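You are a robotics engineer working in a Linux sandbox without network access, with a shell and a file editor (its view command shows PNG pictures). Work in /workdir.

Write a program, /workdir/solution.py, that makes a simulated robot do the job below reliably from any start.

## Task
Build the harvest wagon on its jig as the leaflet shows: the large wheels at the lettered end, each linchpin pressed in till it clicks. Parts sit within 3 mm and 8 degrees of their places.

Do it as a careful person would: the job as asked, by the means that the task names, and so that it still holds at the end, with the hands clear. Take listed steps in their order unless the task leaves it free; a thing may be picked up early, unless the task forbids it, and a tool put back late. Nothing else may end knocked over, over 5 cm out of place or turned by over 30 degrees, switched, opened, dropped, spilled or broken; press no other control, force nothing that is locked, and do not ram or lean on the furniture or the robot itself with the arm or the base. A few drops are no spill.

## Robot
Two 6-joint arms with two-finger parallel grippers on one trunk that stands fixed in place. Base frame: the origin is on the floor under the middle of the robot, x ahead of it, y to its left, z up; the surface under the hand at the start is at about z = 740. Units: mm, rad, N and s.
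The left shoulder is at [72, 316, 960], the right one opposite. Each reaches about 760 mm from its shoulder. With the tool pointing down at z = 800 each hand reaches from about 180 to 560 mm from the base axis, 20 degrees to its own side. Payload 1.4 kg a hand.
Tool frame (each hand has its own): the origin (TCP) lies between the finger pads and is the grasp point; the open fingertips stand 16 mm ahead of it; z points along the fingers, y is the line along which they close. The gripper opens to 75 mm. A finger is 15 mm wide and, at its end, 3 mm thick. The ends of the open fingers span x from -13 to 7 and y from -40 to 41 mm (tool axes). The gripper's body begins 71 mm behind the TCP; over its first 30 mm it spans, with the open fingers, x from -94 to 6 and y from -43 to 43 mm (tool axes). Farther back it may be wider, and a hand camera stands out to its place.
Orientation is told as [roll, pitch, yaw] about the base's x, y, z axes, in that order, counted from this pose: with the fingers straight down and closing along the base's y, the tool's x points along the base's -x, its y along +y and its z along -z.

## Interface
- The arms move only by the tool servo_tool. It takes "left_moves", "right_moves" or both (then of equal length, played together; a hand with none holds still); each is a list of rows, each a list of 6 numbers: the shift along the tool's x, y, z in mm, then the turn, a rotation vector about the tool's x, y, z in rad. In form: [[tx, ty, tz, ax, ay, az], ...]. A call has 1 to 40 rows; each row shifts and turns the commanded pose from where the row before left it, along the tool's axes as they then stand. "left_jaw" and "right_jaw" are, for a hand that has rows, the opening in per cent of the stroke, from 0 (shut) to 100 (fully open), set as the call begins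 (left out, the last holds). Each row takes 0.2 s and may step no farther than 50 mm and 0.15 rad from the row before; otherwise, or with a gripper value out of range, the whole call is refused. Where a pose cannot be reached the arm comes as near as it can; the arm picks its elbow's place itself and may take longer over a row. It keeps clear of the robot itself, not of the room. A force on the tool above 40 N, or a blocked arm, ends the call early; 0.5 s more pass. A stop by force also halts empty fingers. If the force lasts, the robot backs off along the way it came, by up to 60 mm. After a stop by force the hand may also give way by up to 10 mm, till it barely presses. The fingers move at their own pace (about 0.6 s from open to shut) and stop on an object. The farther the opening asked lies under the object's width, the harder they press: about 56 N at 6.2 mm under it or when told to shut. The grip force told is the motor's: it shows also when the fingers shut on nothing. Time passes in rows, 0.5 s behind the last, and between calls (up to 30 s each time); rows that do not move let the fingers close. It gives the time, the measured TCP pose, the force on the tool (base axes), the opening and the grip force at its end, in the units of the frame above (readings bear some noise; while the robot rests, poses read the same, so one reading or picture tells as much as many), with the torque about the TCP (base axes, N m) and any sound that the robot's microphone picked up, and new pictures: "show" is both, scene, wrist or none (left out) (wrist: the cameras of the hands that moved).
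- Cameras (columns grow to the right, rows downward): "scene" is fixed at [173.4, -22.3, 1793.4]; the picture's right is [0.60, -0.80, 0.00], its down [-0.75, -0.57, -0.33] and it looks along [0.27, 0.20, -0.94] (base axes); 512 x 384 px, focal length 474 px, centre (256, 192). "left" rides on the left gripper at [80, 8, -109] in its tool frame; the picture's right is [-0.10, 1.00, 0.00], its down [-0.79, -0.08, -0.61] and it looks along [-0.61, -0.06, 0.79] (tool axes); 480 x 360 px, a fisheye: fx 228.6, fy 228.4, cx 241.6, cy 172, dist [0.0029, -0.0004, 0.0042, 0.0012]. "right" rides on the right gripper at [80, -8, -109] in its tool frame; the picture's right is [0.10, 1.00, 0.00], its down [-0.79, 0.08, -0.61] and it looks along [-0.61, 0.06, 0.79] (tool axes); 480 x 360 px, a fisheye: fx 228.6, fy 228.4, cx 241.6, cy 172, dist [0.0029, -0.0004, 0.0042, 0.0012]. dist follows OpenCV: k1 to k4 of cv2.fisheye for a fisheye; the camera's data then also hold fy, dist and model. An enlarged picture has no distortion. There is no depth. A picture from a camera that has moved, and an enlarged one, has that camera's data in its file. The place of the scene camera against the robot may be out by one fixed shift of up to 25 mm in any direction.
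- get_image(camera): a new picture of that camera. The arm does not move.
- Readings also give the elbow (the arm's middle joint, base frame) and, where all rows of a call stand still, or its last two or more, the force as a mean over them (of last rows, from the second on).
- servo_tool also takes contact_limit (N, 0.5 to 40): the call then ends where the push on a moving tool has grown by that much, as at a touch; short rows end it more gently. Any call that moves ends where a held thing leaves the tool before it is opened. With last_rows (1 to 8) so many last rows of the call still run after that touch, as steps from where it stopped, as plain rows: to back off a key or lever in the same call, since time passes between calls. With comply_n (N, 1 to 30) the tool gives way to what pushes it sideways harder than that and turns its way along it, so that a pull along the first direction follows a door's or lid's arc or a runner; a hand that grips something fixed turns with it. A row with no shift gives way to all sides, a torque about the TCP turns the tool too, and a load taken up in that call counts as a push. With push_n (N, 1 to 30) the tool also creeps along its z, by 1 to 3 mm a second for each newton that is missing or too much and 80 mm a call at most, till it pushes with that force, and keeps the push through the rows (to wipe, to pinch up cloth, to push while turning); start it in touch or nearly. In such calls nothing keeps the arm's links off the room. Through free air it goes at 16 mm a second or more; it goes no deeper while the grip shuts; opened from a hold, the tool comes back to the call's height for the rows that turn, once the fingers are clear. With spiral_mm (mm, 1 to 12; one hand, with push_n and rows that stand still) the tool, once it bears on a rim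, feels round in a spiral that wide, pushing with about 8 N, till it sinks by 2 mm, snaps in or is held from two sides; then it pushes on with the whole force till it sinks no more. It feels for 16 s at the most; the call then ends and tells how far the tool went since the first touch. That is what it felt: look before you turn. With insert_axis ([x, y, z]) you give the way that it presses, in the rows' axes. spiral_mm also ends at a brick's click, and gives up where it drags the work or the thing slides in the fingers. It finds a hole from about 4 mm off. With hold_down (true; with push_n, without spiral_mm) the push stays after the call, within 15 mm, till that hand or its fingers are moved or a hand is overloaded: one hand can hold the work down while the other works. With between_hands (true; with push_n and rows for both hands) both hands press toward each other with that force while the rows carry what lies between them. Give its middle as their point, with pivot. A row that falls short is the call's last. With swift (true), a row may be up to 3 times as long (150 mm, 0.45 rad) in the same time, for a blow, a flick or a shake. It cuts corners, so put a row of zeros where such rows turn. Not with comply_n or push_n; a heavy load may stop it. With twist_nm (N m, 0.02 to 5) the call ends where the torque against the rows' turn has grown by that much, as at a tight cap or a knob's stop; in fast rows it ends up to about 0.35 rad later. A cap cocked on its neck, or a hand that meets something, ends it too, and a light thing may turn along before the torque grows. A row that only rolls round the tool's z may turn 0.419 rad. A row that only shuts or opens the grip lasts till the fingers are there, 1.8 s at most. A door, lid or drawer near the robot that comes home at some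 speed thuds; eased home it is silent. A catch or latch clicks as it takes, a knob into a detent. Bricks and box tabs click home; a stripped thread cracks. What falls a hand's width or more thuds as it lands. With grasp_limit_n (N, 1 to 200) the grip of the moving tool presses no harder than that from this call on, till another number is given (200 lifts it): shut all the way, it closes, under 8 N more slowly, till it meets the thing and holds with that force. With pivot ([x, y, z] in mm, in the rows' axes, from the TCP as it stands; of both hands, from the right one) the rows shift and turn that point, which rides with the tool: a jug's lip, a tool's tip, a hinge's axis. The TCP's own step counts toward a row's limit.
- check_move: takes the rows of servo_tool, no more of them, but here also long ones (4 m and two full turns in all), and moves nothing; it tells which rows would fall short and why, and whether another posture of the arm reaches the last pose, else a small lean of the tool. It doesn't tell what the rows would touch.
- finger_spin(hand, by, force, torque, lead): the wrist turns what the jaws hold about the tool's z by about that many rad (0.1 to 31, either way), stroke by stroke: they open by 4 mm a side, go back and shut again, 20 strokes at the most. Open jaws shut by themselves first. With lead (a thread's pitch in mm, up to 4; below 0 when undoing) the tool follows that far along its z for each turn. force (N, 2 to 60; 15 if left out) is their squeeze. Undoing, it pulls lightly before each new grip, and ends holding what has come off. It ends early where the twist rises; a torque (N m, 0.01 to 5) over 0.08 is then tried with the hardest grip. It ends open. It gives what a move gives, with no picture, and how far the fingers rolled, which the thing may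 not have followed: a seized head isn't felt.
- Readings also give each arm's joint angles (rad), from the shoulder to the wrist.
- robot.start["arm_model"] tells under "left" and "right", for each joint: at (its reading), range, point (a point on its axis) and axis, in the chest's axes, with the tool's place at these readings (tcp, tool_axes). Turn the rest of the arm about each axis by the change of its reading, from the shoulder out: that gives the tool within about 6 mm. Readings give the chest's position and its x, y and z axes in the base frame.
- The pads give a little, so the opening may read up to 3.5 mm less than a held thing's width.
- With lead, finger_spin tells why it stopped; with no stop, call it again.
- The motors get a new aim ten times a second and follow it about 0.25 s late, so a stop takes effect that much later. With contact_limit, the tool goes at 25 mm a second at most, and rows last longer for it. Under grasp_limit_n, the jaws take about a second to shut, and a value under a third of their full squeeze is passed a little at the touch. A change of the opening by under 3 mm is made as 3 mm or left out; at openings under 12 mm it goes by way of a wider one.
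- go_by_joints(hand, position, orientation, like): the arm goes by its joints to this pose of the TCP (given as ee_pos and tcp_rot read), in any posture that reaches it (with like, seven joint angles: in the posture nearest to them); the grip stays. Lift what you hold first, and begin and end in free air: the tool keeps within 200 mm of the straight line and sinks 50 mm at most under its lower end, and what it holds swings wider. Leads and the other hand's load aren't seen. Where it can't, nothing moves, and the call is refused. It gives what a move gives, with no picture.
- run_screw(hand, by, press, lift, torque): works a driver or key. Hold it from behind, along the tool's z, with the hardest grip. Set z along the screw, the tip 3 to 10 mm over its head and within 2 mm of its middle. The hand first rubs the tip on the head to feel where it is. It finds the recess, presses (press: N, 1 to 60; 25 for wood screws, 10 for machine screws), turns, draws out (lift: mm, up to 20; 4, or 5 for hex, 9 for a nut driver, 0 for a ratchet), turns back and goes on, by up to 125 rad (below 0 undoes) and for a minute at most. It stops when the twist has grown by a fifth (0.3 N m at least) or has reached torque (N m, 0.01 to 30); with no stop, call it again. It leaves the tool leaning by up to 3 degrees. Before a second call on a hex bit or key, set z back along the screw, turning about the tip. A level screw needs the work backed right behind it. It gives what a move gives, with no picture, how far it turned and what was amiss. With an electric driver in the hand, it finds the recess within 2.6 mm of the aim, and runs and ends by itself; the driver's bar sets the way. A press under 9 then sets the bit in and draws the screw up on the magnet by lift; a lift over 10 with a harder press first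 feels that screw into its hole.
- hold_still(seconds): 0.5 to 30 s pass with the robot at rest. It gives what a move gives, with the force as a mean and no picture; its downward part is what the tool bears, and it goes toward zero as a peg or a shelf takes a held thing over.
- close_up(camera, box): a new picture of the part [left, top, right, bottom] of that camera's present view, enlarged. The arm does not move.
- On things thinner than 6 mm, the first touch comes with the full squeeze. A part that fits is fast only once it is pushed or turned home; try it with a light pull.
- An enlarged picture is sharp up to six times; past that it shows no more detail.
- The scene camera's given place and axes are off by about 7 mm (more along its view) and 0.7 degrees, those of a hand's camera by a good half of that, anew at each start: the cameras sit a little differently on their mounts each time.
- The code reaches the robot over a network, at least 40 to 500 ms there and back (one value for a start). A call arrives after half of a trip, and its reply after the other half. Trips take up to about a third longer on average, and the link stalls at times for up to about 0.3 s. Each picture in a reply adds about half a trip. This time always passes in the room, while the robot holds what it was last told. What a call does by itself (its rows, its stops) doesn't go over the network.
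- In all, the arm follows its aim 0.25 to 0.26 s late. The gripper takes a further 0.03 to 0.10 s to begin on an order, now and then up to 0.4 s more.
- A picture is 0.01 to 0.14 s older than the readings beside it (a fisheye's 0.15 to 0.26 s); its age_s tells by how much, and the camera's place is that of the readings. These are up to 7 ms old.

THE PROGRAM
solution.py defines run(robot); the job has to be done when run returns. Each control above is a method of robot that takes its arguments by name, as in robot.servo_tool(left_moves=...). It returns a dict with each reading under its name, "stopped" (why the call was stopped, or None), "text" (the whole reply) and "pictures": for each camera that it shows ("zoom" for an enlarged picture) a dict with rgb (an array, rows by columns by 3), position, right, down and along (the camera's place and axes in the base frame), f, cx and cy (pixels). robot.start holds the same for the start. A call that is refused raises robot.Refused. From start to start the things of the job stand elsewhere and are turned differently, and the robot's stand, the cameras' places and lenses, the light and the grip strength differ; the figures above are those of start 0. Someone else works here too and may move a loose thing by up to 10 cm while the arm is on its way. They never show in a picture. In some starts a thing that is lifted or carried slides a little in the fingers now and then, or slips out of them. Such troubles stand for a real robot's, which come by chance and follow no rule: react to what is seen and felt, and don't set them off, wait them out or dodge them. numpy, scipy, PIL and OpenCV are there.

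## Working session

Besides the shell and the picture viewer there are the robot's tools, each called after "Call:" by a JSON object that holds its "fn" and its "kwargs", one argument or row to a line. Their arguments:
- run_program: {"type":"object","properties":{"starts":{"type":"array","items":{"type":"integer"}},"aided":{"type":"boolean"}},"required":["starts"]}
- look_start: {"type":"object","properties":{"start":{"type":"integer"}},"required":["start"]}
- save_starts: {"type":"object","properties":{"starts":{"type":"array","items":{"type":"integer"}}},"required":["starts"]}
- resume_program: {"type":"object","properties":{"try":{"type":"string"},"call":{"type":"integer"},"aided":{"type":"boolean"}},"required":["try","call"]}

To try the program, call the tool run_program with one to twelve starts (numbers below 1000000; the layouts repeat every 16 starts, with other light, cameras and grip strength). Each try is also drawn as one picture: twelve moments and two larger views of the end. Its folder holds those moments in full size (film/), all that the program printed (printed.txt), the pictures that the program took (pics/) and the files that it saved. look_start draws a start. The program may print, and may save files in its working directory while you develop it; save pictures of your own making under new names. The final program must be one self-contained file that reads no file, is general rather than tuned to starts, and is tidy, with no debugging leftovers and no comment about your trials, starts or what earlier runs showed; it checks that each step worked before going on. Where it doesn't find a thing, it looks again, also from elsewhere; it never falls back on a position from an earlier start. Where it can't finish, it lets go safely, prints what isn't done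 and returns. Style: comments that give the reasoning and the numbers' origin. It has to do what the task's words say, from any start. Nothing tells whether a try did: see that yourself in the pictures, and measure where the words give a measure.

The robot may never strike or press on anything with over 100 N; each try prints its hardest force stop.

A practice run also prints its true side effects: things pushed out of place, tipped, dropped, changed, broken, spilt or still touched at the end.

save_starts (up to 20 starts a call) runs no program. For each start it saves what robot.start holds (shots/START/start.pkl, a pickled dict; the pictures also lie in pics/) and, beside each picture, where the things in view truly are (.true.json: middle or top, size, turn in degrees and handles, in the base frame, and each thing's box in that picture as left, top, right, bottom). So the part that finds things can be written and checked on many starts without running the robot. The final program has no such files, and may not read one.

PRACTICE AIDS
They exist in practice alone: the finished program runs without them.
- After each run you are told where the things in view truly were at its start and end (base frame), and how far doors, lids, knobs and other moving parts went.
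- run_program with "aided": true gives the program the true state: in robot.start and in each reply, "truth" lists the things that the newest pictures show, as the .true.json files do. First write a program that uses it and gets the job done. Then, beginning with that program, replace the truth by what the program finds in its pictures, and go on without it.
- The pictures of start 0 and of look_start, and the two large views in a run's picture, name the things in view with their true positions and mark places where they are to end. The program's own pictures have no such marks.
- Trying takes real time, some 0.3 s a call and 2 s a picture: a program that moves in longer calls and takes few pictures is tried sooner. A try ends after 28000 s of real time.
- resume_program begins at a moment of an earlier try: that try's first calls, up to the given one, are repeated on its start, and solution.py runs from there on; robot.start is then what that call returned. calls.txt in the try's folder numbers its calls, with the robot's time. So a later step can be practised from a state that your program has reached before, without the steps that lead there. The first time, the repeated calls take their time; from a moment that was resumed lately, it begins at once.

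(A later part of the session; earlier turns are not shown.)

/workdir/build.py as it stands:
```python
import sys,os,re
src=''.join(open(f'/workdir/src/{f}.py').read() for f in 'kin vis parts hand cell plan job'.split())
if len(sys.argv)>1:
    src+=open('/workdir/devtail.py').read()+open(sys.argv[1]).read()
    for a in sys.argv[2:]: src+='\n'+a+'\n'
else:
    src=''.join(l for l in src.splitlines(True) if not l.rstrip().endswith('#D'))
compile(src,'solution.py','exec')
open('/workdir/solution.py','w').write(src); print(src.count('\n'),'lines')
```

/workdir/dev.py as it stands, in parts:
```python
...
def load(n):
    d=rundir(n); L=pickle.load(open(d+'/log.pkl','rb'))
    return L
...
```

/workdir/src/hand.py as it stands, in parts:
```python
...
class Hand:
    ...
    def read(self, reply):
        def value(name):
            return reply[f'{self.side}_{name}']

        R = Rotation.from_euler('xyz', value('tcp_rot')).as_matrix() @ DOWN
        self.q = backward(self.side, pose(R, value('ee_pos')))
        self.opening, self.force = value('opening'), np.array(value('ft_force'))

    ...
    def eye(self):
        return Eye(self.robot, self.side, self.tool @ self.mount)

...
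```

```bash
cd /workdir; export OMP_NUM_THREADS=1; mkdir -p old/v3; cp -r src old/v3/; python3 build.py e_job.py; python3 -m pyflakes solution.py 2>/dev/null | head; python3 -c "import ast;ast.parse(open('solution.py').read())"; cat e_job.py devtail.py lg.sh; cat src/hand.py
```

```text
2127 lines
STEPS=None
def main(job):
    global Job
    if STEPS is not None:
        und=job.undone; job.undone=lambda: [p for p in und() if job.steps.index(p) in STEPS]
    Job=lambda robot: job
    _run(job.robot)
def run(robot): dev_run(robot,main)


# ================================================================= development only
import pickle, time, traceback, os, sys
np.set_printoptions(precision=2, suppress=True, linewidth=170)
DEV = dict(n=0, log=[], fits=0, t0=time.time(), clock=0, quiet=False)
DEVF = open('dev.txt', 'w') if __name__ != 'dev' else sys.stdout
def say(*a):
    print(f"[{DEV['n']} {DEV['clock']:.0f}s]", *a, file=DEVF, flush=True)
class Rec:
    def __init__(s, robot):
        s.r = robot; s.start = robot.start; s.Refused = robot.Refused
    def __getattr__(s, n):
        f = getattr(s.r, n)
        def g(**k):
            DEV['n'] += 1
            try:
                o = f(**k)
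            except s.Refused as e:
                DEV['log'].append((n, k, str(e))); raise
            small = dict(o); small['pictures'] = {c: {a: b for a, b in p.items() if a != 'rgb'} for c, p in o.get('pictures', {}).items()}
            DEV['log'].append((n, k, small)); DEV['clock'] = o.get('clock', DEV['clock'])
            odd = [l for l in o.get('text', '').split('\n') if not l.startswith(('clock', 'left_', 'right_', 'chest', 'left joints', 'right joints', 'stops so far'))]
            if n == 'servo_tool' and (odd or o.get('stopped')): say('TEXT', odd, o.get('stopped'))
            for c, p in o.get('pictures', {}).items(): p['call'] = DEV['n']
            return o
        return g
_pinit = Picture.__init__
def _pi(self, data, camera=None):
    _pinit(self, data, camera); self.call = data.get('call', 0); DEV.setdefault('pics', {})[self.call] = self
Picture.__init__ = _pi
_finit = Fit.__init__
def _name(shape):
    for k, v in globals().items():
        if v is shape or (isinstance(v, Kind) and v.shape is shape): return k
    return 'TIPS'
def _fi(self, pictures, bodies, others, centre, *a, **k):
    _finit(self, pictures, bodies, others, centre, *a, **k)
    tw = twist_of(self.motion, centre); who = sys._getframe(1).f_code.co_name
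    sd = np.sqrt(np.diag(self.covariance))
    if who not in ('best_of', 'find_wagon', 'review') or DEV.get('all'):
        say(f'  fit {_name(bodies[0][0])} {who} pics {[p.call for p in pictures]} agree {self.agreement:.2f} n {self.count}/{self.expected} move', tw[:3], np.degrees(tw[3:]), 'sd', sd[:3])
    for line in getattr(self, 'lines', []):
        if hasattr(line, 'home'):
            DEV.setdefault('marks', []).append((line.picture.call, _name(bodies[0][0]), who, self.agreement,
                line.picture.project(apply(self.motion, line.home)).astype(np.float32), line.found.astype(np.float32), line.normal.astype(np.float16), line.sure.astype(np.float16)))
Fit.__init__ = _fi
def dump(job):
    return dict(wagon=job.wagon, base=job.base, scene=job.scene and job.scene.lens.camera, leaflet=[b[0][0].corners for b in job.leaflet],
        things=[(t.kind.name, t.pose, t.mounted) for t in job.things], call=DEV['n'],
        hands=[dict(errors=h.errors, seat=h.seat, trim=h.trim, q=h.q, aim=h.aim, lead=h.lead, opening=h.opening, grip=h.grip,
                    held=job.things.index(h.held) if h.held else None, grasp=h.held.kind.grasps.index(h.grasp) if h.held else None) for h in job.hands])
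def snap(job, tag):
    DEV.setdefault('snaps', []).append((tag, dump(job)))
_run = run
def dev_run(robot, main):
    job = Job(Rec(robot))
    try:
        main(job)
    except Exception:
        say(traceback.format_exc()); print('CRASH', traceback.format_exc().split('\n')[-2])
    snap(job, 'end')
    say('real', round(time.time() - DEV['t0']), 'cpu', round(time.process_time()), 'pictures', sum(len(l[2]['pictures']) for l in DEV['log'] if isinstance(l[2], dict)))
    DEV["cams"] = {k: p.camera for k, p in DEV.get("pics", {}).items()}
    pickle.dump({k: DEV.get(k) for k in ('log', 'marks', 'snaps', 'cams', 'cands')}, open('log.pkl', 'wb'))
# lg.sh RUN START FROM-PATTERN [exclude]
sed -n "/$3/,\$p" runs/$(printf %03d $1)_start$2/dev.txt | grep -v "^  File\|^    \|^$\|Traceback${4:+\\|$4}" | sed 's/  */ /g; s/\[ /[/g; s/ \]/]/g' | cut -c1-170


# ---------------------------------------------------------------------------------------------------- the arms

STIFFNESS = np.array([80, 80, 80, 10, 10, 10.0])      # N m/rad, from the joints' lag when pressing on the table
DITHER = np.array([10, 15, 17, 15, 13, 10]) / 1000    # rad; about twice the lag that friction leaves
SIGNS = np.array(list(itertools.product((1,), *5 * [(1, -1)])))
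HAND_MASS_CENTRE = np.array([-44.0, 0, -90])
# An arm's errors in rad: six joint offsets, six sags for a metre of the hand's lever, three tilts of the camera.
# The sags are those of this kind of arm, measured by its camera; the calibration refines all fifteen.
USUAL_ERRORS = np.r_[np.zeros(6), 0, 0.026, 0.005, 0.058, 0.058, 0, np.zeros(3)]
ERROR_SPREAD = np.r_[np.full(6, 0.04), 1e-4, 0.012, 0.012, 0.03, 0.03, 1e-4, np.full(3, 0.008)]
LINK_RADIUS = 42.0
KNOB = np.array([1.15 * unit(v) for v in itertools.product((-1, 0, 1), repeat=3) if any(v)])   # holds a unit ball


class Eye:
    """A camera where it stands now. Its pictures hold for as long as nothing moves."""

    def __init__(self, robot, name, camera):
        self.robot, self.name = robot, name
        self.lens = Picture(robot.start['pictures'][name], camera)

    def sees(self, point):
        return self.lens.inside(self.lens.project(point), 10)[0]

    def wide(self):
        return Picture(self.robot.get_image(camera=self.name)['pictures'][self.name], self.lens.camera)

    def zoom(self, point, size):
        """An enlarged picture, `size` mm across at that point; beyond six times or 5 px/mm it would tell no more."""
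        lens = self.lens
        width = np.clip(max(size, 96) * lens.scale(point), lens.size[0] / 6, 240)
        half = np.array([width, width if lens.fisheye else 0.75 * width]) / 2
        middle = np.clip(lens.project(point)[0], half, lens.size - half)
        reply = self.robot.close_up(camera=self.name, box=[int(v) for v in np.r_[middle - half, middle + half]])
        return Picture(reply['pictures']['zoom'], lens.camera)


class Hand:
    """One arm with its gripper and camera. `q` are the joints as read, `tool` is where the TCP truly is."""

    def __init__(self, cell, side):
        self.cell, self.robot, self.side = cell, cell.robot, side
        self.errors = USUAL_ERRORS
        self.trim = np.eye(4)            # what the last look added to that; it holds near where it was taken
        self.held = self.grip = None     # the thing in the fingers and its pose in the tool's frame
        self.grasp = None
        self.haven = None                # a free pose to which it can go straight back from where it works
        self.failed = []                 # the havens from which a step went wrong
        self.lead = np.zeros(6)          # by how much the joints' aims have to lead the readings that are wanted
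        self.read(self.robot.start)
        self.rest()
        self.adrift = False
        self.seat = inv(forward(side, self.q)) @ Picture(self.robot.start['pictures'][side]).told

    def read(self, reply):
        def value(name):
            return reply[f'{self.side}_{name}']

        R = Rotation.from_euler('xyz', value('tcp_rot')).as_matrix() @ DOWN
        self.q = backward(self.side, pose(R, value('ee_pos')))
        self.opening, self.force = value('opening'), np.array(value('ft_force'))

    def rest(self):
        """At the start and after a stop the robot commands the pose that it measured then, which is known roughly only."""
        self.aim, self.adrift = self.q + self.lead, True
        self.command = forward(self.side, self.aim)

    def renew_command(self):
        """Gives the present aim as an absolute pose, so that the commanded one is known exactly again."""
        T = forward(self.side, self.aim)
        at, angles = T[:3, 3].round(1), Rotation.from_matrix(T[:3, :3] @ DOWN).as_euler('xyz').round(3)
        with contextlib.suppress(self.robot.Refused):
            self.cell.read(self.robot.go_by_joints(hand=self.side, position=at.tolist(), orientation=angles.tolist(),
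                                                   like=np.insert(self.aim, 2, 0).tolist()))
            self.command, self.adrift = pose(Rotation.from_euler('xyz', angles).as_matrix() @ DOWN, at), False

    # ---- where it is

    def levers(self, q):
        points, axes, T = chain(self.side, q)
        return (np.cross(apply(T, HAND_MASS_CENTRE) - points, -Z) * axes).sum(1) / 1000

    def bend(self, q):
        """By how much the true joint angles differ from the readings q."""
        return self.errors[:6] + self.errors[6:12] * self.levers(q)

    def tool_at(self, q):
        return self.trim @ self.cell.base @ forward(self.side, q + self.bend(q))

    @property
    def tool(self):
        return self.tool_at(self.q)

    @property
    def mount(self):
        """The camera's pose on the tool. It is tilted about the fingertips, which so keep their place in its view."""
        return motion(np.r_[0, 0, 0, self.errors[12:]], PINCH * Z) @ self.seat

    def joints_for(self, T):
        """The readings at which the tool truly has this pose. For a stack of poses the sag is taken as it is now."""
        q = backward(self.side, inv(self.trim @ self.cell.base) @ T)
        return q - self.bend(q - self.errors[:6] if q.ndim == 1 else self.q)

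    def jacobian(self, q, centre):
        """The twist about `centre` for a radian of each joint."""
        points, axes, _ = chain(self.side, q)
        return np.c_[np.cross(axes, centre - points), axes].T

    def links(self, q):
        """The ends of the upper arm, of the forearm and of the roll motor, which sticks out ahead of the wrist."""
        points, axes, _ = chain(self.side, q + self.bend(self.q))
        motor = points[4] - 70 * axes[4] * SENSE[self.side][4]
        return apply(self.cell.base, [points[1:3], points[2:4], [points[4], motor]])

    def balls(self, q, opening):
        """The gripper and the links beyond the elbow, as the planner tests them against the room."""
        centres = np.vstack([np.linspace(*ends, n) for ends, n in zip(self.links(q)[1:], (8, 3))])
        return np.vstack([carried(self.tool_at(q), gripper_balls(opening)), np.insert(centres, 3, LINK_RADIUS, 1)])

    def bodies(self, q=None, fingers=FINGERS):
        q = self.q if q is None else q
        links = Shape([Solid((ends[:, None] + LINK_RADIUS * KNOB).reshape(-1, 3)) for ends in self.links(q)])
        return gripper(self.tool_at(q), self.opening, fingers) + [(links, np.eye(4))]

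    def eye(self):
        return Eye(self.robot, self.side, self.tool @ self.mount)

    def view_fingertips(self):
        return Eye(self.robot, self.side, self.seat).zoom(PINCH * Z, 110)

    def place_camera(self, pictures):
        """Corrects the camera's place on the hand by pictures of the open fingertips. Tells whether they were seen."""
        fit = Fit(pictures, gripper(np.eye(4), self.opening, TIPS)[:2], [], PINCH * Z, (6, 6, 6, 0.003, 0.003, 0.003),
                  search=8, rounds=(8, 5, 3, 2))
        if fit.agreement > 0.6:
            self.seat = inv(fit.motion) @ self.seat
        return fit.agreement > 0.6

    def correct(self, by):
        """Takes in that the hand truly lies this motion away from where it was believed to be."""
        self.trim = by @ self.trim
        self.carry()

    def untrim(self):
        self.correct(inv(self.trim))

    def carry(self):
        if self.held:
            self.held.pose = self.tool @ self.grip

    def feels(self, grasp):
        """Whether the opening is that of this grasp; the pads give by up to 3.5 mm."""
        return max(grasp.width - 4, 0.5) < self.opening < grasp.width + 2

    def hold(self, thing, grasp, tool):
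        """Closing centres the thing and squares it to the pads, so it lies much as planned."""
        self.held, self.grasp, self.grip = thing, grasp, inv(tool)
        self.point = apply(tool @ inv(grasp.tool), grasp.point)
        self.nominal = tool  #D
        self.carry()

    # ---- how it moves

    def rows(self, aims):
        """The joints' aims as rows of servo_tool, whose limits are 50 mm and 0.15 rad a row."""
        rows = []
        for q in np.clip(aims, LOWEST + 0.01, HIGHEST - 0.01):
            for T in between(self.command, forward(self.side, q), 49, 0.149):
                # The robot takes rows to 0.1 mm; rounding them here keeps count of its commanded pose.
                step = inv(self.command) @ T
                by, about = step[:3, 3].round(1), rotvec(step[:3, :3]).round(4)
                rows.append([*by.tolist(), *about.tolist()])
                self.command = self.command @ pose(rot(about), by)
        self.aim = aims[-1]
        return rows

    def play(self, aims, opening=None):
        jaw = {} if opening is None else {f'{self.side}_jaw': float(np.clip(opening / 0.75, 0, 100))}
        self.cell.play({self: aims}, **jaw)

    def jaws(self, opening):
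        """Three still rows give the fingers their 0.6 s."""
        self.play([self.aim] * 3, opening)

    def follow(self, joints, opening=None):
        """Goes through these readings in turn, at about 200 mm/s."""
        aims = [self.aim]
        for q in joints:
            start, goal = aims[-1], q + self.lead
            way = length(forward(self.side, goal)[:3, 3] - forward(self.side, start)[:3, 3])
            aims += list(np.linspace(start, goal, int(max(way / 35, np.abs(goal - start).max() / 0.11)) + 2)[1:])
            aims.append(goal)   # a still row, so that the corner isn't cut
        self.play(aims[1:], opening)

    def line(self, poses, step):
        """The aims for straight ways through these poses, `step` mm a row."""
        way = [self.tool]
        for T in poses:
            way += between(way[-1], T, step, step / 100)
        joints = [self.joints_for(T) for T in way[1:]]
        if room(np.array(joints)).min() < -0.05:
            raise Trouble(f'the {self.side} arm cannot reach that far')
        return [q + self.lead for q in joints]

    def glide(self, *poses, step=10, opening=None):
        self.play(self.line(poses, step), opening)

    def dither(self):
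        """A swing of every joint, with the signs that move the fingertips least."""
        J = self.jacobian(self.q, apply(forward(self.side, self.q), PINCH * Z))[:3]
        return min(DITHER * SIGNS, key=lambda swing_: length(J @ swing_))

    def shake(self, before=(), size=1.0):
        """Friction lets the joints stick up to 10 mrad short; a fading shake leaves each in the middle of that band."""
        aim, dither, n = before[-1] if len(before) else self.aim, size * self.dither(), 2 * int(8 * size)
        self.play(list(before) + [aim + dither * (1 - i / n) * (-1) ** i for i in range(n + 1)])

    def settle(self, T, within=1.3, size=1.0):
        """Goes there as exactly as the readings allow; a third of what is still missing is added to the aim's lead."""
        aims, goal = self.line([T], 10), self.joints_for(T)
        for _ in range(2):
            self.shake(aims, size)
            self.lead = np.clip(self.lead + 0.35 * (goal - self.q), -0.04, 0.04)
            say('      settle', apply(self.tool, PINCH * Z) - apply(T, PINCH * Z), 'lead', (self.lead * 1e3).round(1))  #D
            if length(apply(self.tool, PINCH * Z) - apply(T, PINCH * Z)) < within:
                break
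            aims = [goal + self.lead]

    def creep(self, poses, step):
        """Goes through these poses, `step` mm a row, shaking lightly all the way so that chamfers can guide the part."""
        aims, dither = self.line(poses, step), 0.5 * self.dither()
        self.shake([q + dither * (-1) ** i for i, q in enumerate(aims[:-1])] + aims[-1:], 0.5)

    def relax(self):
        """Takes all push off: the aim returns to where the joints are."""
        self.shake(list(np.linspace(self.aim, self.q + self.lead, 4)[1:]), 0.4)

    def push(self, q, force):
        """By how much each joint's aim has to lead for the fingertips to exert this force vector.

        Shifting the aim straight along the force instead would twist the soft wrist and push sideways as well.
        """
        return force @ self.jacobian(q, apply(forward(self.side, q), TIP))[:3] / 1000 / STIFFNESS

    def stroke(self, end, force, keep=0 * Z):
        """Aims that lead on to the readings `end`, rise to this force beyond them and ease off to the force `keep`.

        They never stand still on the way, since the robot takes an arm that rests far from its aim to be blocked.
        """
        peak, after = (end + self.lead + self.push(end, f) for f in (force, keep))
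        rise = [*np.linspace(self.aim, peak, 13)[1:], peak]
        return [q + 0.5 * self.dither() * (-1) ** i for i, q in enumerate(rise)] + list(np.linspace(peak, after, 9)[1:])
```

Call:
{"fn": "run_program", "kwargs": {
  "starts": [64,65,75,77,69,67]
}}

```text
start 64: the program ran to its end; ended at 1204 s after 706 calls; force stops 1, the hardest at 40 N; side effects: wg body was pushed out of place; picture: runs/034_start64/film.png
truly, at the start (base frame, mm): large wheel middle [469.0, 406.0, 775.0], turned 160.0 degrees; small wheel middle [572.0, 368.0, 769.0], turned -20.0 degrees; stake side middle [544.0, 442.0, 769.0], turned -110.0 degrees; large wheel middle [410.0, 33.0, 775.0], turned 178.0 degrees; small wheel middle [520.0, 30.0, 769.0], turned -2.0 degrees; stake side middle [466.0, -28.0, 769.0], turned -92.0 degrees; wagon pumpkin middle [507.0, -170.0, 766.0], turned -131.0 degrees; linchpin middle [299.0, 202.0, 757.0], turned -98.0 degrees; linchpin middle [436.0, 300.0, 745.0], turned -118.0 degrees; linchpin middle [351.0, 225.0, 745.0], turned -82.0 degrees; linchpin middle [321.0, 61.0, 745.0], turned 103.0 degrees; brown kit box inner wall middle [430.0, -318.0, 741.0], turned to 0.0 degrees (shut 90.0, open 0.0); brown kit box wall top middle [430.0, -345.0, 741.0], turned to -0.0 degrees (shut 90.0, open 0.0); brown kit box front wall middle [430.0, -373.0, 741.0], turned to -0.0 degrees (shut 90.0, open 0.0); brown kit box right front ear middle [319.0, -371.0, 741.0], turned to -0.0 degrees (shut 90.0, open 0.0); brown kit box left front ear middle [541.0, -371.0, 741.0], turned to -0.0 degrees (shut 90.0, open 0.0)
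truly, at the end (base frame, mm): large wheel middle [411.0, 228.0, 769.0], turned 1.0 degrees; small wheel middle [530.0, 230.0, 803.0], turned 0.0 degrees; stake side middle [544.0, 441.0, 769.0], turned -110.0 degrees; large wheel middle [412.0, 111.0, 770.0], turned 0.0 degrees; small wheel middle [532.0, 111.0, 804.0], turned 0.0 degrees; stake side middle [471.0, -25.0, 769.0], turned -92.0 degrees; wagon pumpkin middle [507.0, -170.0, 766.0], turned -131.0 degrees; linchpin middle [409.0, 246.0, 775.0], turned -75.0 degrees; linchpin middle [528.0, 247.0, 809.0], turned 109.0 degrees; linchpin middle [411.0, 93.0, 775.0], turned -140.0 degrees; linchpin middle [284.0, 14.0, 745.0], turned -20.0 degrees; brown kit box right front ear middle [319.0, -371.0, 741.0], turned to -0.0 degrees (shut 90.0, open 0.0); brown kit box inner wall middle [430.0, -318.0, 741.0], turned to 0.0 degrees (shut 90.0, open 0.0); brown kit box wall top middle [430.0, -345.0, 741.0], turned to -0.0 degrees (shut 90.0, open 0.0); brown kit box front wall middle [430.0, -373.0, 741.0], turned to -0.0 degrees (shut 90.0, open 0.0); brown kit box right side middle [319.0, -478.0, 741.0], turned to 0.0 degrees (shut 90.0, open 0.0)
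truly, parts that move: brown kit box inner wall turns from 90 (shut) to 0 (open) degrees: 0 at the start, 0 to 0 on the way, 0 at the end; brown kit box wall top turns from 90 (shut) to 0 (open) degrees: -0 at the start, -0 to -0 on the way, -0 at the end; brown kit box front wall turns from 90 (shut) to 0 (open) degrees: -0 at the start, -0 to -0 on the way, -0 at the end; brown kit box right front ear turns from 90 (shut) to 0 (open) degrees: -0 at the start, -0 to -0 on the way, -0 at the end; brown kit box left front ear turns from 90 (shut) to 0 (open) degrees: -0 at the start, -0 to -0 on the way, -0 at the end; brown kit box right side turns from 90 (shut) to 0 (open) degrees: 0 at the start, 0 to 0 on the way, 0 at the end
front left linchpin: the front left linchpin is not home
front right linchpin: the fingers missed the linchpin
front right linchpin: the left hand does not see the linchpin
front right linchpin: the linchpin has to be taken anew
front right linchpin: no linchpin can be found and reached
front right linchpin: stopped in row 10 (left hand): the force on the tool passed its limit at 40 N (the readings are from after the stop); the commanded pose is now the measured one
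front right linchpin: stopped in row 4 (left hand): the arm was blocked; the commanded pose is now the measured one
front right linchpin: the left arm finds no free way
gave up on the front right linchpin
way back: the left arm finds no free way
way back: the left arm finds no free way
way back: the left arm finds no free way
way back: the left arm finds no free way
way back: the left arm finds no free way
way back: the left arm finds no free way
way back: the left arm finds no free way
Not done: front right linchpin, pumpkin, left stake side, right stake side

start 65: the program did not end by itself; ended at 870 s after 639 calls; force stops 0; side effects: none; picture: runs/034_start65/film.png
truly, at the start (base frame, mm): large wheel middle [509.0, 396.0, 775.0], turned -168.0 degrees; small wheel middle [617.0, 419.0, 769.0], turned 12.0 degrees; stake side middle [554.0, 467.0, 769.0], turned -78.0 degrees; large wheel middle [397.0, 85.0, 775.0], turned 163.0 degrees; small wheel middle [502.0, 54.0, 769.0], turned -16.0 degrees; stake side middle [435.0, 11.0, 769.0], turned -106.0 degrees; wagon pumpkin middle [612.0, 35.0, 766.0], turned -165.0 degrees; linchpin middle [256.0, 232.0, 745.0], turned 99.0 degrees; linchpin middle [403.0, 333.0, 745.0], turned 27.0 degrees; linchpin middle [283.0, 154.0, 745.0], turned 54.0 degrees; linchpin middle [290.0, 35.0, 745.0], turned 9.0 degrees; brown kit box wall top middle [430.0, -295.0, 741.0], turned to -0.0 degrees (shut 90.0, open 0.0); brown kit box front wall middle [430.0, -323.0, 741.0], turned to -0.0 degrees (shut 90.0, open 0.0); brown kit box inner wall middle [430.0, -268.0, 741.0], turned to 0.0 degrees (shut 90.0, open 0.0); brown kit box right front ear middle [319.0, -321.0, 741.0],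 turned to -0.0 degrees (shut 90.0, open 0.0); brown kit box middle [430.0, -428.0, 741.0], turned 180.0 degrees
truly, at the end (base frame, mm): large wheel middle [417.0, 279.0, 775.0], turned 0.0 degrees; small wheel middle [541.0, 277.0, 770.0], turned -180.0 degrees; stake side middle [553.0, 467.0, 769.0], turned -78.0 degrees; large wheel middle [417.0, 163.0, 775.0], turned 0.0 degrees; small wheel middle [541.0, 162.0, 769.0], turned 0.0 degrees; stake side middle [435.0, 11.0, 769.0], turned -106.0 degrees; wagon pumpkin middle [612.0, 35.0, 766.0], turned -165.0 degrees; linchpin middle [541.0, 297.0, 776.0], turned 143.0 degrees; linchpin middle [417.0, 296.0, 782.0], turned 112.0 degrees; linchpin middle [283.0, 154.0, 745.0], turned 54.0 degrees; linchpin middle [417.0, 143.0, 782.0], turned 167.0 degrees; linchpin block middle [320.0, 220.0, 748.0], turned -90.0 degrees; wheel rack middle [444.0, 40.0, 748.0], turned -106.0 degrees; brown kit box inner wall middle [430.0, -268.0, 741.0], turned to 0.0 degrees (shut 90.0, open 0.0); brown kit box wall top middle [430.0, -295.0, 741.0], turned to -0.0 degrees (shut 90.0, open 0.0); brown kit box left front ear middle [541.0, -321.0, 741.0], turned to -0.0 degrees (shut 90.0, open 0.0)
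truly, parts that move: brown kit box wall top turns from 90 (shut) to 0 (open) degrees: -0 at the start, -0 to -0 on the way, -0 at the end; brown kit box front wall turns from 90 (shut) to 0 (open) degrees: -0 at the start, -0 to -0 on the way, -0 at the end; brown kit box inner wall turns from 90 (shut) to 0 (open) degrees: 0 at the start, 0 to 0 on the way, 0 at the end; brown kit box right front ear turns from 90 (shut) to 0 (open) degrees: -0 at the start, -0 to -0 on the way, -0 at the end; brown kit box right side turns from 90 (shut) to 0 (open) degrees: 0 at the start, 0 to 0 on the way, 0 at the end; brown kit box left front ear turns from 90 (shut) to 0 (open) degrees: -0 at the start, -0 to -0 on the way, -0 at the end
front left linchpin: the linchpin is not where it was
front left linchpin: the left arm finds no free way
front left linchpin: the left arm finds no free way
front left linchpin: the left arm finds no free way
front left linchpin: the left arm finds no free way
front left linchpin: the left arm finds no free way
front left linchpin: the left arm finds no free way
gave up on the front left linchpin

start 75: the program ran to its end; ended at 1081 s after 454 calls; force stops 0; side effects: none; picture: runs/034_start75/film.png
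truly, at the start (base frame, mm): large wheel middle [376.0, 319.0, 775.0], turned -171.0 degrees; small wheel middle [485.0, 335.0, 769.0], turned 8.0 degrees; stake side middle [425.0, 387.0, 769.0], turned -82.0 degrees; large wheel middle [454.0, -6.0, 775.0], turned 160.0 degrees; small wheel middle [558.0, -44.0, 769.0], turned -20.0 degrees; stake side middle [488.0, -82.0, 769.0], turned -110.0 degrees; wagon pumpkin middle [695.0, 20.0, 766.0], turned 164.0 degrees; linchpin middle [334.0, 199.0, 745.0], turned 43.0 degrees; linchpin middle [381.0, 237.0, 757.0], turned -89.0 degrees; linchpin middle [382.0, 149.0, 757.0], turned -89.0 degrees; linchpin middle [321.0, 53.0, 745.0], turned 56.0 degrees; brown kit box right front ear middle [369.0, -371.0, 741.0], turned to -0.0 degrees (shut 90.0, open 0.0); brown kit box right side middle [369.0, -478.0, 741.0], turned to 0.0 degrees (shut 90.0, open 0.0); linchpin block middle [382.0, 171.0, 748.0], turned -89.0 degrees; wheel rack middle [429.0, 357.0, 748.0], turned -82.0 degrees; brown kit box front wall middle [480.0, -373.0, 741.0], turned to -0.0 degrees (shut 90.0, open 0.0)
truly, at the end (base frame, mm): large wheel middle [466.0, 228.0, 775.0], turned 0.0 degrees; small wheel middle [590.0, 230.0, 769.0], turned 0.0 degrees; stake side middle [425.0, 387.0, 769.0], turned -82.0 degrees; large wheel middle [467.0, 111.0, 775.0], turned -180.0 degrees; small wheel middle [591.0, 113.0, 769.0], turned -180.0 degrees; stake side middle [488.0, -83.0, 769.0], turned -111.0 degrees; wagon pumpkin middle [529.0, 170.0, 834.0], turned 149.0 degrees; linchpin middle [591.0, 94.0, 776.0], turned -68.0 degrees; linchpin middle [466.0, 246.0, 782.0], turned -14.0 degrees; linchpin middle [467.0, 93.0, 782.0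], turned -49.0 degrees; linchpin middle [590.0, 247.0, 776.0], turned 97.0 degrees; brown kit box right front ear middle [369.0, -371.0, 741.0], turned to -0.0 degrees (shut 90.0, open 0.0); brown kit box inner wall middle [480.0, -318.0, 741.0], turned to 0.0 degrees (shut 90.0, open 0.0); brown kit box right side middle [369.0, -478.0, 741.0], turned to 0.0 degrees (shut 90.0, open 0.0); brown kit box wall top middle [480.0, -345.0, 741.0], turned to -0.0 degrees (shut 90.0, open 0.0); brown kit box front wall middle [480.0, -373.0, 741.0], turned to -0.0 degrees (shut 90.0, open 0.0)
truly, parts that move: brown kit box right front ear turns from 90 (shut) to 0 (open) degrees: -0 at the start, -0 to -0 on the way, -0 at the end; brown kit box right side turns from 90 (shut) to 0 (open) degrees: 0 at the start, 0 to 0 on the way, 0 at the end; brown kit box front wall turns from 90 (shut) to 0 (open) degrees: -0 at the start, -0 to -0 on the way, -0 at the end; brown kit box wall top turns from 90 (shut) to 0 (open) degrees: -0 at the start, -0 to -0 on the way, -0 at the end; brown kit box inner wall turns from 90 (shut) to 0 (open) degrees: 0 at the start, 0 to 0 on the way, 0 at the end; brown kit box left front ear turns from 90 (shut) to 0 (open) degrees: -0 at the start, -0 to -0 on the way, -0 at the end
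pumpkin: the pumpkin is not where it was
pumpkin: the left arm finds no free way
pumpkin: the left arm finds no free way
pumpkin: the left arm finds no free way
pumpkin: the left arm finds no free way
pumpkin: the left arm finds no free way
pumpkin: the left arm finds no free way
gave up on the pumpkin
way back: the left arm finds no free way
way back: the left arm finds no free way
way back: the left arm finds no free way
solution.py:143: RuntimeWarning: overflow encountered in scalar multiply
  bend = np.arccos(np.clip((r * r + h * h - UPPER_ARM ** 2 - fore ** 2) / (2 * UPPER_ARM * fore), -1, 1))
way back: the left arm finds no free way
solution.py:67: RuntimeWarning: overflow encountered in matmul
  return pose(T[:3, :3].T, -T[:3, :3].T @ T[:3, 3])
solution.py:725: RuntimeWarning: invalid value encountered in matmul
  q = backward(self.side, inv(self.trim @ self.cell.base) @ T)
CRASH ValueError: cannot convert float NaN to integer

start 77: the program ran to its end; ended at 967 s after 488 calls; force stops 0; side effects: none; picture: runs/034_start77/film.png
truly, at the start (base frame, mm): large wheel middle [432.0, 192.0, 775.0], turned -179.0 degrees; small wheel middle [542.0, 195.0, 769.0], turned 1.0 degrees; stake side middle [489.0, 254.0, 769.0], turned -89.0 degrees; large wheel middle [301.0, -115.0, 775.0], turned -159.0 degrees; small wheel middle [404.0, -76.0, 769.0], turned 21.0 degrees; stake side middle [377.0, -150.0, 769.0], turned -69.0 degrees; wagon pumpkin middle [631.0, -167.0, 766.0], turned 178.0 degrees; linchpin middle [229.0, 79.0, 745.0], turned -67.0 degrees; linchpin middle [240.0, 283.0, 745.0], turned 131.0 degrees; linchpin middle [225.0, 27.0, 745.0], turned -72.0 degrees; linchpin middle [298.0, 55.0, 757.0], turned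 -85.0 degrees; brown kit box right front ear middle [269.0, -471.0, 741.0], turned to -0.0 degrees (shut 90.0, open 0.0); brown kit box inner wall middle [380.0, -418.0, 741.0], turned to 0.0 degrees (shut 90.0, open 0.0); brown kit box wall top middle [380.0, -445.0, 741.0], turned to -0.0 degrees (shut 90.0, open 0.0); linchpin block middle [292.0, 121.0, 748.0], turned -85.0 degrees; brown kit box front wall middle [380.0, -473.0, 741.0], turned to -0.0 degrees (shut 90.0, open 0.0)
truly, at the end (base frame, mm): large wheel middle [368.0, 128.0, 775.0], turned -179.0 degrees; small wheel middle [492.0, 128.0, 769.0], turned -179.0 degrees; stake side middle [507.0, 269.0, 769.0], turned -91.0 degrees; large wheel middle [369.0, 11.0, 775.0], turned -179.0 degrees; small wheel middle [493.0, 13.0, 769.0], turned 1.0 degrees; stake side middle [377.0, -150.0, 769.0], turned -69.0 degrees; wagon pumpkin middle [631.0, -167.0, 766.0], turned 178.0 degrees; linchpin middle [229.0, 79.0, 745.0], turned -67.0 degrees; linchpin middle [369.0, -7.0, 782.0], turned 65.0 degrees; linchpin middle [368.0, 146.0, 782.0], turned 92.0 degrees; wagon bed middle [458.0, 70.0, 805.0], turned -89.0 degrees; linchpin block middle [292.0, 121.0, 748.0], turned -85.0 degrees; wheel rack middle [506.0, 239.0, 748.0], turned -91.0 degrees; wheel rack middle [366.0, -122.0, 748.0], turned -69.0 degrees; brown kit box inner wall middle [380.0, -418.0, 741.0], turned to 0.0 degrees (shut 90.0, open 0.0); brown kit box right front ear middle [269.0, -471.0, 741.0], turned to -0.0 degrees (shut 90.0, open 0.0)
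truly, parts that move: brown kit box right front ear turns from 90 (shut) to 0 (open) degrees: -0 at the start, -0 to -0 on the way, -0 at the end; brown kit box inner wall turns from 90 (shut) to 0 (open) degrees: 0 at the start, 0 to 0 on the way, 0 at the end; brown kit box wall top turns from 90 (shut) to 0 (open) degrees: -0 at the start, -0 to -0 on the way, -0 at the end; brown kit box front wall turns from 90 (shut) to 0 (open) degrees: -0 at the start, -0 to -0 on the way, -0 at the end; brown kit box right side turns from 90 (shut) to 0 (open) degrees: 0 at the start, 0 to 0 on the way, 0 at the end; brown kit box left front ear turns from 90 (shut) to 0 (open) degrees: -0 at the start, -0 to -0 on the way, -0 at the end
front left wheel: the small wheel is not where it was
front left linchpin: the wagon is not seen well enough
front left linchpin: the left arm cannot reach that far
front left linchpin: the left arm cannot reach that far
front left linchpin: the left arm cannot reach that far
front left linchpin: the left arm finds no free way
front left linchpin: the left arm finds no free way
front left linchpin: the left arm finds no free way
gave up on the front left linchpin
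way back: the left arm finds no free way
way back: the left arm finds no free way
way back: the left arm finds no free way
way back: the left arm finds no free way
way back: the left arm finds no free way
solution.py:143: RuntimeWarning: overflow encountered in scalar multiply
  bend = np.arccos(np.clip((r * r + h * h - UPPER_ARM ** 2 - fore ** 2) / (2 * UPPER_ARM * fore), -1, 1))
way back: the left arm finds no free way
solution.py:67: RuntimeWarning: overflow encountered in matmul
  return pose(T[:3, :3].T, -T[:3, :3].T @ T[:3, 3])
solution.py:725: RuntimeWarning: invalid value encountered in matmul
  q = backward(self.side, inv(self.trim @ self.cell.base) @ T)
CRASH ValueError: cannot convert float NaN to integer

start 69: the program ran to its end; ended at 1489 s after 857 calls; force stops 0; side effects: none; picture: runs/034_start69/film.png
truly, at the start (base frame, mm): large wheel middle [359.0, 349.0, 775.0], turned 178.0 degrees; small wheel middle [469.0, 345.0, 769.0], turned -3.0 degrees; stake side middle [419.0, 407.0, 769.0], turned -92.0 degrees; large wheel middle [467.0, 16.0, 775.0], turned -173.0 degrees; small wheel middle [576.0, 30.0, 769.0], turned 7.0 degrees; stake side middle [532.0, -36.0, 769.0], turned -83.0 degrees; wagon pumpkin middle [728.0, 72.0, 766.0], turned 176.0 degrees; linchpin middle [321.0, 200.0, 745.0], turned 77.0 degrees; linchpin middle [447.0, 291.0, 745.0], turned -178.0 degrees; linchpin middle [305.0, 151.0, 745.0], turned 103.0 degrees; linchpin middle [387.0, 15.0, 745.0], turned 13.0 degrees; brown kit box right front ear middle [369.0, -371.0, 741.0], turned to -0.0 degrees (shut 90.0, open 0.0); brown kit box right side middle [369.0, -478.0, 741.0], turned to 0.0 degrees (shut 90.0, open 0.0); linchpin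 block middle [370.0, 170.0, 748.0], turned -90.0 degrees; wheel rack middle [418.0, 377.0, 748.0], turned -92.0 degrees; brown kit box front wall middle [480.0, -373.0, 741.0], turned to -0.0 degrees (shut 90.0, open 0.0)
truly, at the end (base frame, mm): large wheel middle [467.0, 228.0, 775.0], turned -180.0 degrees; small wheel middle [591.0, 228.0, 769.0], turned 0.0 degrees; stake side middle [419.0, 407.0, 769.0], turned -92.0 degrees; large wheel middle [467.0, 112.0, 775.0], turned -180.0 degrees; small wheel middle [591.0, 111.0, 770.0], turned -180.0 degrees; stake side middle [531.0, -36.0, 769.0], turned -83.0 degrees; wagon pumpkin middle [728.0, 72.0, 766.0], turned 176.0 degrees; linchpin middle [341.0, 212.0, 745.0], turned -2.0 degrees; linchpin middle [416.0, 299.0, 745.0], turned -14.0 degrees; linchpin middle [467.0, 246.0, 782.0], turned 35.0 degrees; linchpin middle [467.0, 93.0, 782.0], turned 115.0 degrees; linchpin block middle [370.0, 170.0, 748.0], turned -90.0 degrees; wheel rack middle [418.0, 377.0, 748.0], turned -92.0 degrees; wagon bed middle [557.0, 169.0, 805.0], turned -90.0 degrees; brown kit box right front ear middle [369.0, -371.0, 741.0], turned to -0.0 degrees (shut 90.0, open 0.0); wheel rack middle [528.0, -6.0, 748.0], turned -83.0 degrees
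truly, parts that move: brown kit box right front ear turns from 90 (shut) to 0 (open) degrees: -0 at the start, -0 to -0 on the way, -0 at the end; brown kit box right side turns from 90 (shut) to 0 (open) degrees: 0 at the start, 0 to 0 on the way, 0 at the end; brown kit box front wall turns from 90 (shut) to 0 (open) degrees: -0 at the start, -0 to -0 on the way, -0 at the end; brown kit box wall top turns from 90 (shut) to 0 (open) degrees: -0 at the start, -0 to -0 on the way, -0 at the end; brown kit box inner wall turns from 90 (shut) to 0 (open) degrees: 0 at the start, 0 to 0 on the way, 0 at the end; brown kit box left front ear turns from 90 (shut) to 0 (open) degrees: -0 at the start, -0 to -0 on the way, -0 at the end
rear left linchpin: the fingers missed the linchpin
front left linchpin: the fingers missed the linchpin
front left linchpin: the linchpin is not where it was
front left linchpin: the front left linchpin does not go in
front left linchpin: the linchpin is not where it was
front left linchpin: the left arm finds no free way
front left linchpin: the left arm finds no free way
front left linchpin: the left arm finds no free way
gave up on the front left linchpin
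way back: the left arm finds no free way
way back: the left arm finds no free way
way back: the left arm finds no free way
way back: the left arm finds no free way
way back: the left arm finds no free way
way back: the left arm finds no free way
way back: the left arm finds no free way
Not done: front left linchpin, front right linchpin, pumpkin, left stake side, right stake side

start 67: the program did not end by itself; ended at 806 s after 498 calls; force stops 0; side effects: none; picture: runs/034_start67/film.png
truly, at the start (base frame, mm): large wheel middle [442.0, 363.0, 775.0], turned -158.0 degrees; small wheel middle [544.0, 405.0, 769.0], turned 22.0 degrees; stake side middle [473.0, 441.0, 769.0], turned -68.0 degrees; large wheel middle [320.0, 20.0, 775.0], turned -171.0 degrees; small wheel middle [428.0, 37.0, 769.0], turned 9.0 degrees; stake side middle [386.0, -30.0, 769.0], turned -81.0 degrees; wagon pumpkin middle [548.0, 27.0, 766.0], turned 101.0 degrees; linchpin middle [282.0, 336.0, 745.0], turned -8.0 degrees; linchpin middle [320.0, 148.0, 757.0], turned -90.0 degrees; linchpin middle [347.0, 105.0, 745.0], turned -17.0 degrees; brown kit box inner wall middle [430.0, -318.0, 741.0], turned to 0.0 degrees (shut 90.0, open 0.0); brown kit box wall top middle [430.0, -345.0, 741.0], turned to -0.0 degrees (shut 90.0, open 0.0); brown kit box front wall middle [430.0, -373.0, 741.0], turned to -0.0 degrees (shut 90.0, open 0.0); brown kit box right front ear middle [319.0, -371.0, 741.0], turned to -0.0 degrees (shut 90.0, open 0.0); brown kit box left front ear middle [541.0, -371.0, 741.0], turned to -0.0 degrees (shut 90.0, open 0.0); brown kit box middle [430.0, -478.0, 741.0], turned 180.0 degrees
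truly, at the end (base frame, mm): large wheel middle [417.0, 230.0, 775.0], turned 0.0 degrees; small wheel middle [541.0, 229.0, 769.0], turned 180.0 degrees; stake side middle [473.0, 441.0, 769.0], turned -68.0 degrees; large wheel middle [417.0, 113.0, 775.0], turned 0.0 degrees; small wheel middle [541.0, 113.0, 769.0], turned 0.0 degrees; stake side middle [386.0, -29.0, 769.0], turned -81.0 degrees; wagon pumpkin middle [548.0, 26.0, 766.0], turned 102.0 degrees; linchpin middle [417.0, 94.0, 782.0], turned -150.0 degrees; linchpin middle [417.0, 247.0, 782.0], turned 120.0 degrees; linchpin middle [320.0, 148.0, 757.0], turned -90.0 degrees; linchpin middle [347.0, 105.0, 745.0], turned -17.0 degrees; wagon bed middle [506.0, 170.0, 805.0], turned -90.0 degrees; wheel rack middle [484.0, 413.0, 748.0], turned -68.0 degrees; wagon leaflet middle [782.0, 210.0, 873.0], turned -88.0 degrees; brown kit box right front ear middle [319.0, -371.0, 741.0], turned to -0.0 degrees (shut 90.0, open 0.0); brown kit box inner wall middle [430.0, -318.0, 741.0], turned to 0.0 degrees (shut 90.0, open 0.0)
truly, parts that move: brown kit box inner wall turns from 90 (shut) to 0 (open) degrees: 0 at the start, 0 to 0 on the way, 0 at the end; brown kit box wall top turns from 90 (shut) to 0 (open) degrees: -0 at the start, -0 to -0 on the way, -0 at the end; brown kit box front wall turns from 90 (shut) to 0 (open) degrees: -0 at the start, -0 to -0 on the way, -0 at the end; brown kit box right front ear turns from 90 (shut) to 0 (open) degrees: -0 at the start, -0 to -0 on the way, -0 at the end; brown kit box left front ear turns from 90 (shut) to 0 (open) degrees: -0 at the start, -0 to -0 on the way, -0 at the end; brown kit box right side turns from 90 (shut) to 0 (open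) degrees: 0 at the start, 0 to 0 on the way, 0 at the end; brown kit box right back ear turns from 90 (shut) to 0 (open) degrees: 0 at the start, 0 to 0 on the way, 0 at the end
front left linchpin: the linchpin is not where it was
```

```bash
cd /workdir; export OMP_NUM_THREADS=1; python3 - <<'E'
import pickle,numpy as np
for s in (64,75,77,69):
    L=pickle.load(open(f'runs/034_start{s}/log.pkl','rb'))
    print(s,[(t,[f"{np.abs(h['trim'][:3,:3].T@h['trim'][:3,:3]-np.eye(3)).max():.0e}" for h in d['hands']]) for t,d in L['snaps']][:14])
E
tail -5 runs/034_start65/dev.txt | cut -c1-200; tail -5 runs/034_start67/dev.txt | cut -c1-200; tail -3 runs/034_start67/printed.txt | cut -c1-300
```

```text
64 [('prep', ['2e-14', '3e-14']), (0, ['3e-13', '6e-14']), (1, ['5e-12', '1e-13']), (2, ['9e-11', '5e-13']), (3, ['6e-09', '2e-11']), (4, ['9e-08', '6e-11']), (5, ['1e-06', '1e-10']), ('trouble', ['2e-05', '5e-10']), (6, ['2e-04', '4e-09']), ('trouble', ['7e-04', '3e-08']), ('trouble', ['3e-03', '1e-06']), ('trouble', ['1e-02', '2e-05']), ('trouble', ['2e-02', '7e-05']), ('trouble', ['2e-01', '1e-04'])]
75 [('prep', ['4e-15', '2e-14']), (0, ['6e-14', '4e-14']), (1, ['1e-12', '9e-14']), (2, ['2e-11', '3e-13']), (3, ['1e-10', '6e-12']), (4, ['2e-09', '2e-11']), (5, ['7e-08', '7e-10']), (6, ['1e-06', '3e-09']), (7, ['7e-05', '9e-08']), ('trouble', ['1e-03', '4e-07']), ('trouble', ['1e+00', '3e-06']), ('trouble', ['4e+00', '3e-06']), ('trouble', ['4e+01', '3e-06']), ('trouble', ['3e+03', '3e-06'])]
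77 [('prep', ['6e-14', '6e-14']), (0, ['9e-13', '1e-13']), (1, ['1e-11', '2e-13']), (2, ['2e-10', '9e-13']), (3, ['1e-08', '3e-11']), ('trouble', ['1e-07', '1e-10']), (4, ['4e-06', '2e-10']), (5, ['1e-04', '7e-09']), ('trouble', ['4e-03', '3e-08']), ('trouble', ['6e-02', '2e-07']), ('trouble', ['6e-02', '2e-07']), ('trouble', ['6e-02', '2e-07']), ('trouble', ['6e+00', '9e-07']), ('trouble', ['5e+01', '9e-07'])]
69 [('prep', ['3e-14', '2e-14']), (0, ['5e-13', '4e-14']), (1, ['7e-12', '9e-14']), ('trouble', ['3e-11', '2e-13']), (2, ['9e-10', '1e-11']), (3, ['6e-08', '3e-10']), (4, ['1e-06', '1e-09']), (5, ['3e-05', '4e-08']), ('trouble', ['1e-04', '9e-08']), ('trouble', ['1e-03', '2e-07']), ('trouble', ['3e-02', '7e-07']), ('trouble', ['2e-01', '3e-06']), ('trouble', ['4e-01', '3e-06']), ('trouble', ['6e-01', '3e-06'])]
[575 838s] TROUBLE front left linchpin the left arm finds no free way
[587 838s] TROUBLE front left linchpin the left arm finds no free way
[598 838s] TROUBLE front left linchpin the left arm finds no free way
[609 838s] TROUBLE front left linchpin the left arm finds no free way
[633 838s] TROUBLE front left linchpin the left arm finds no free way
[424 741s] search 0 140 ['linchpin']
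[441 756s] search 0 -140 ['linchpin']
[454 766s] search 0 280 ['linchpin']
[470 774s] search 0 -320 ['linchpin']
[482 788s] search 150 140 ['linchpin']
front left linchpin: the linchpin is not where it was<stdin>:4: RuntimeWarning: overflow encountered in matmul
```

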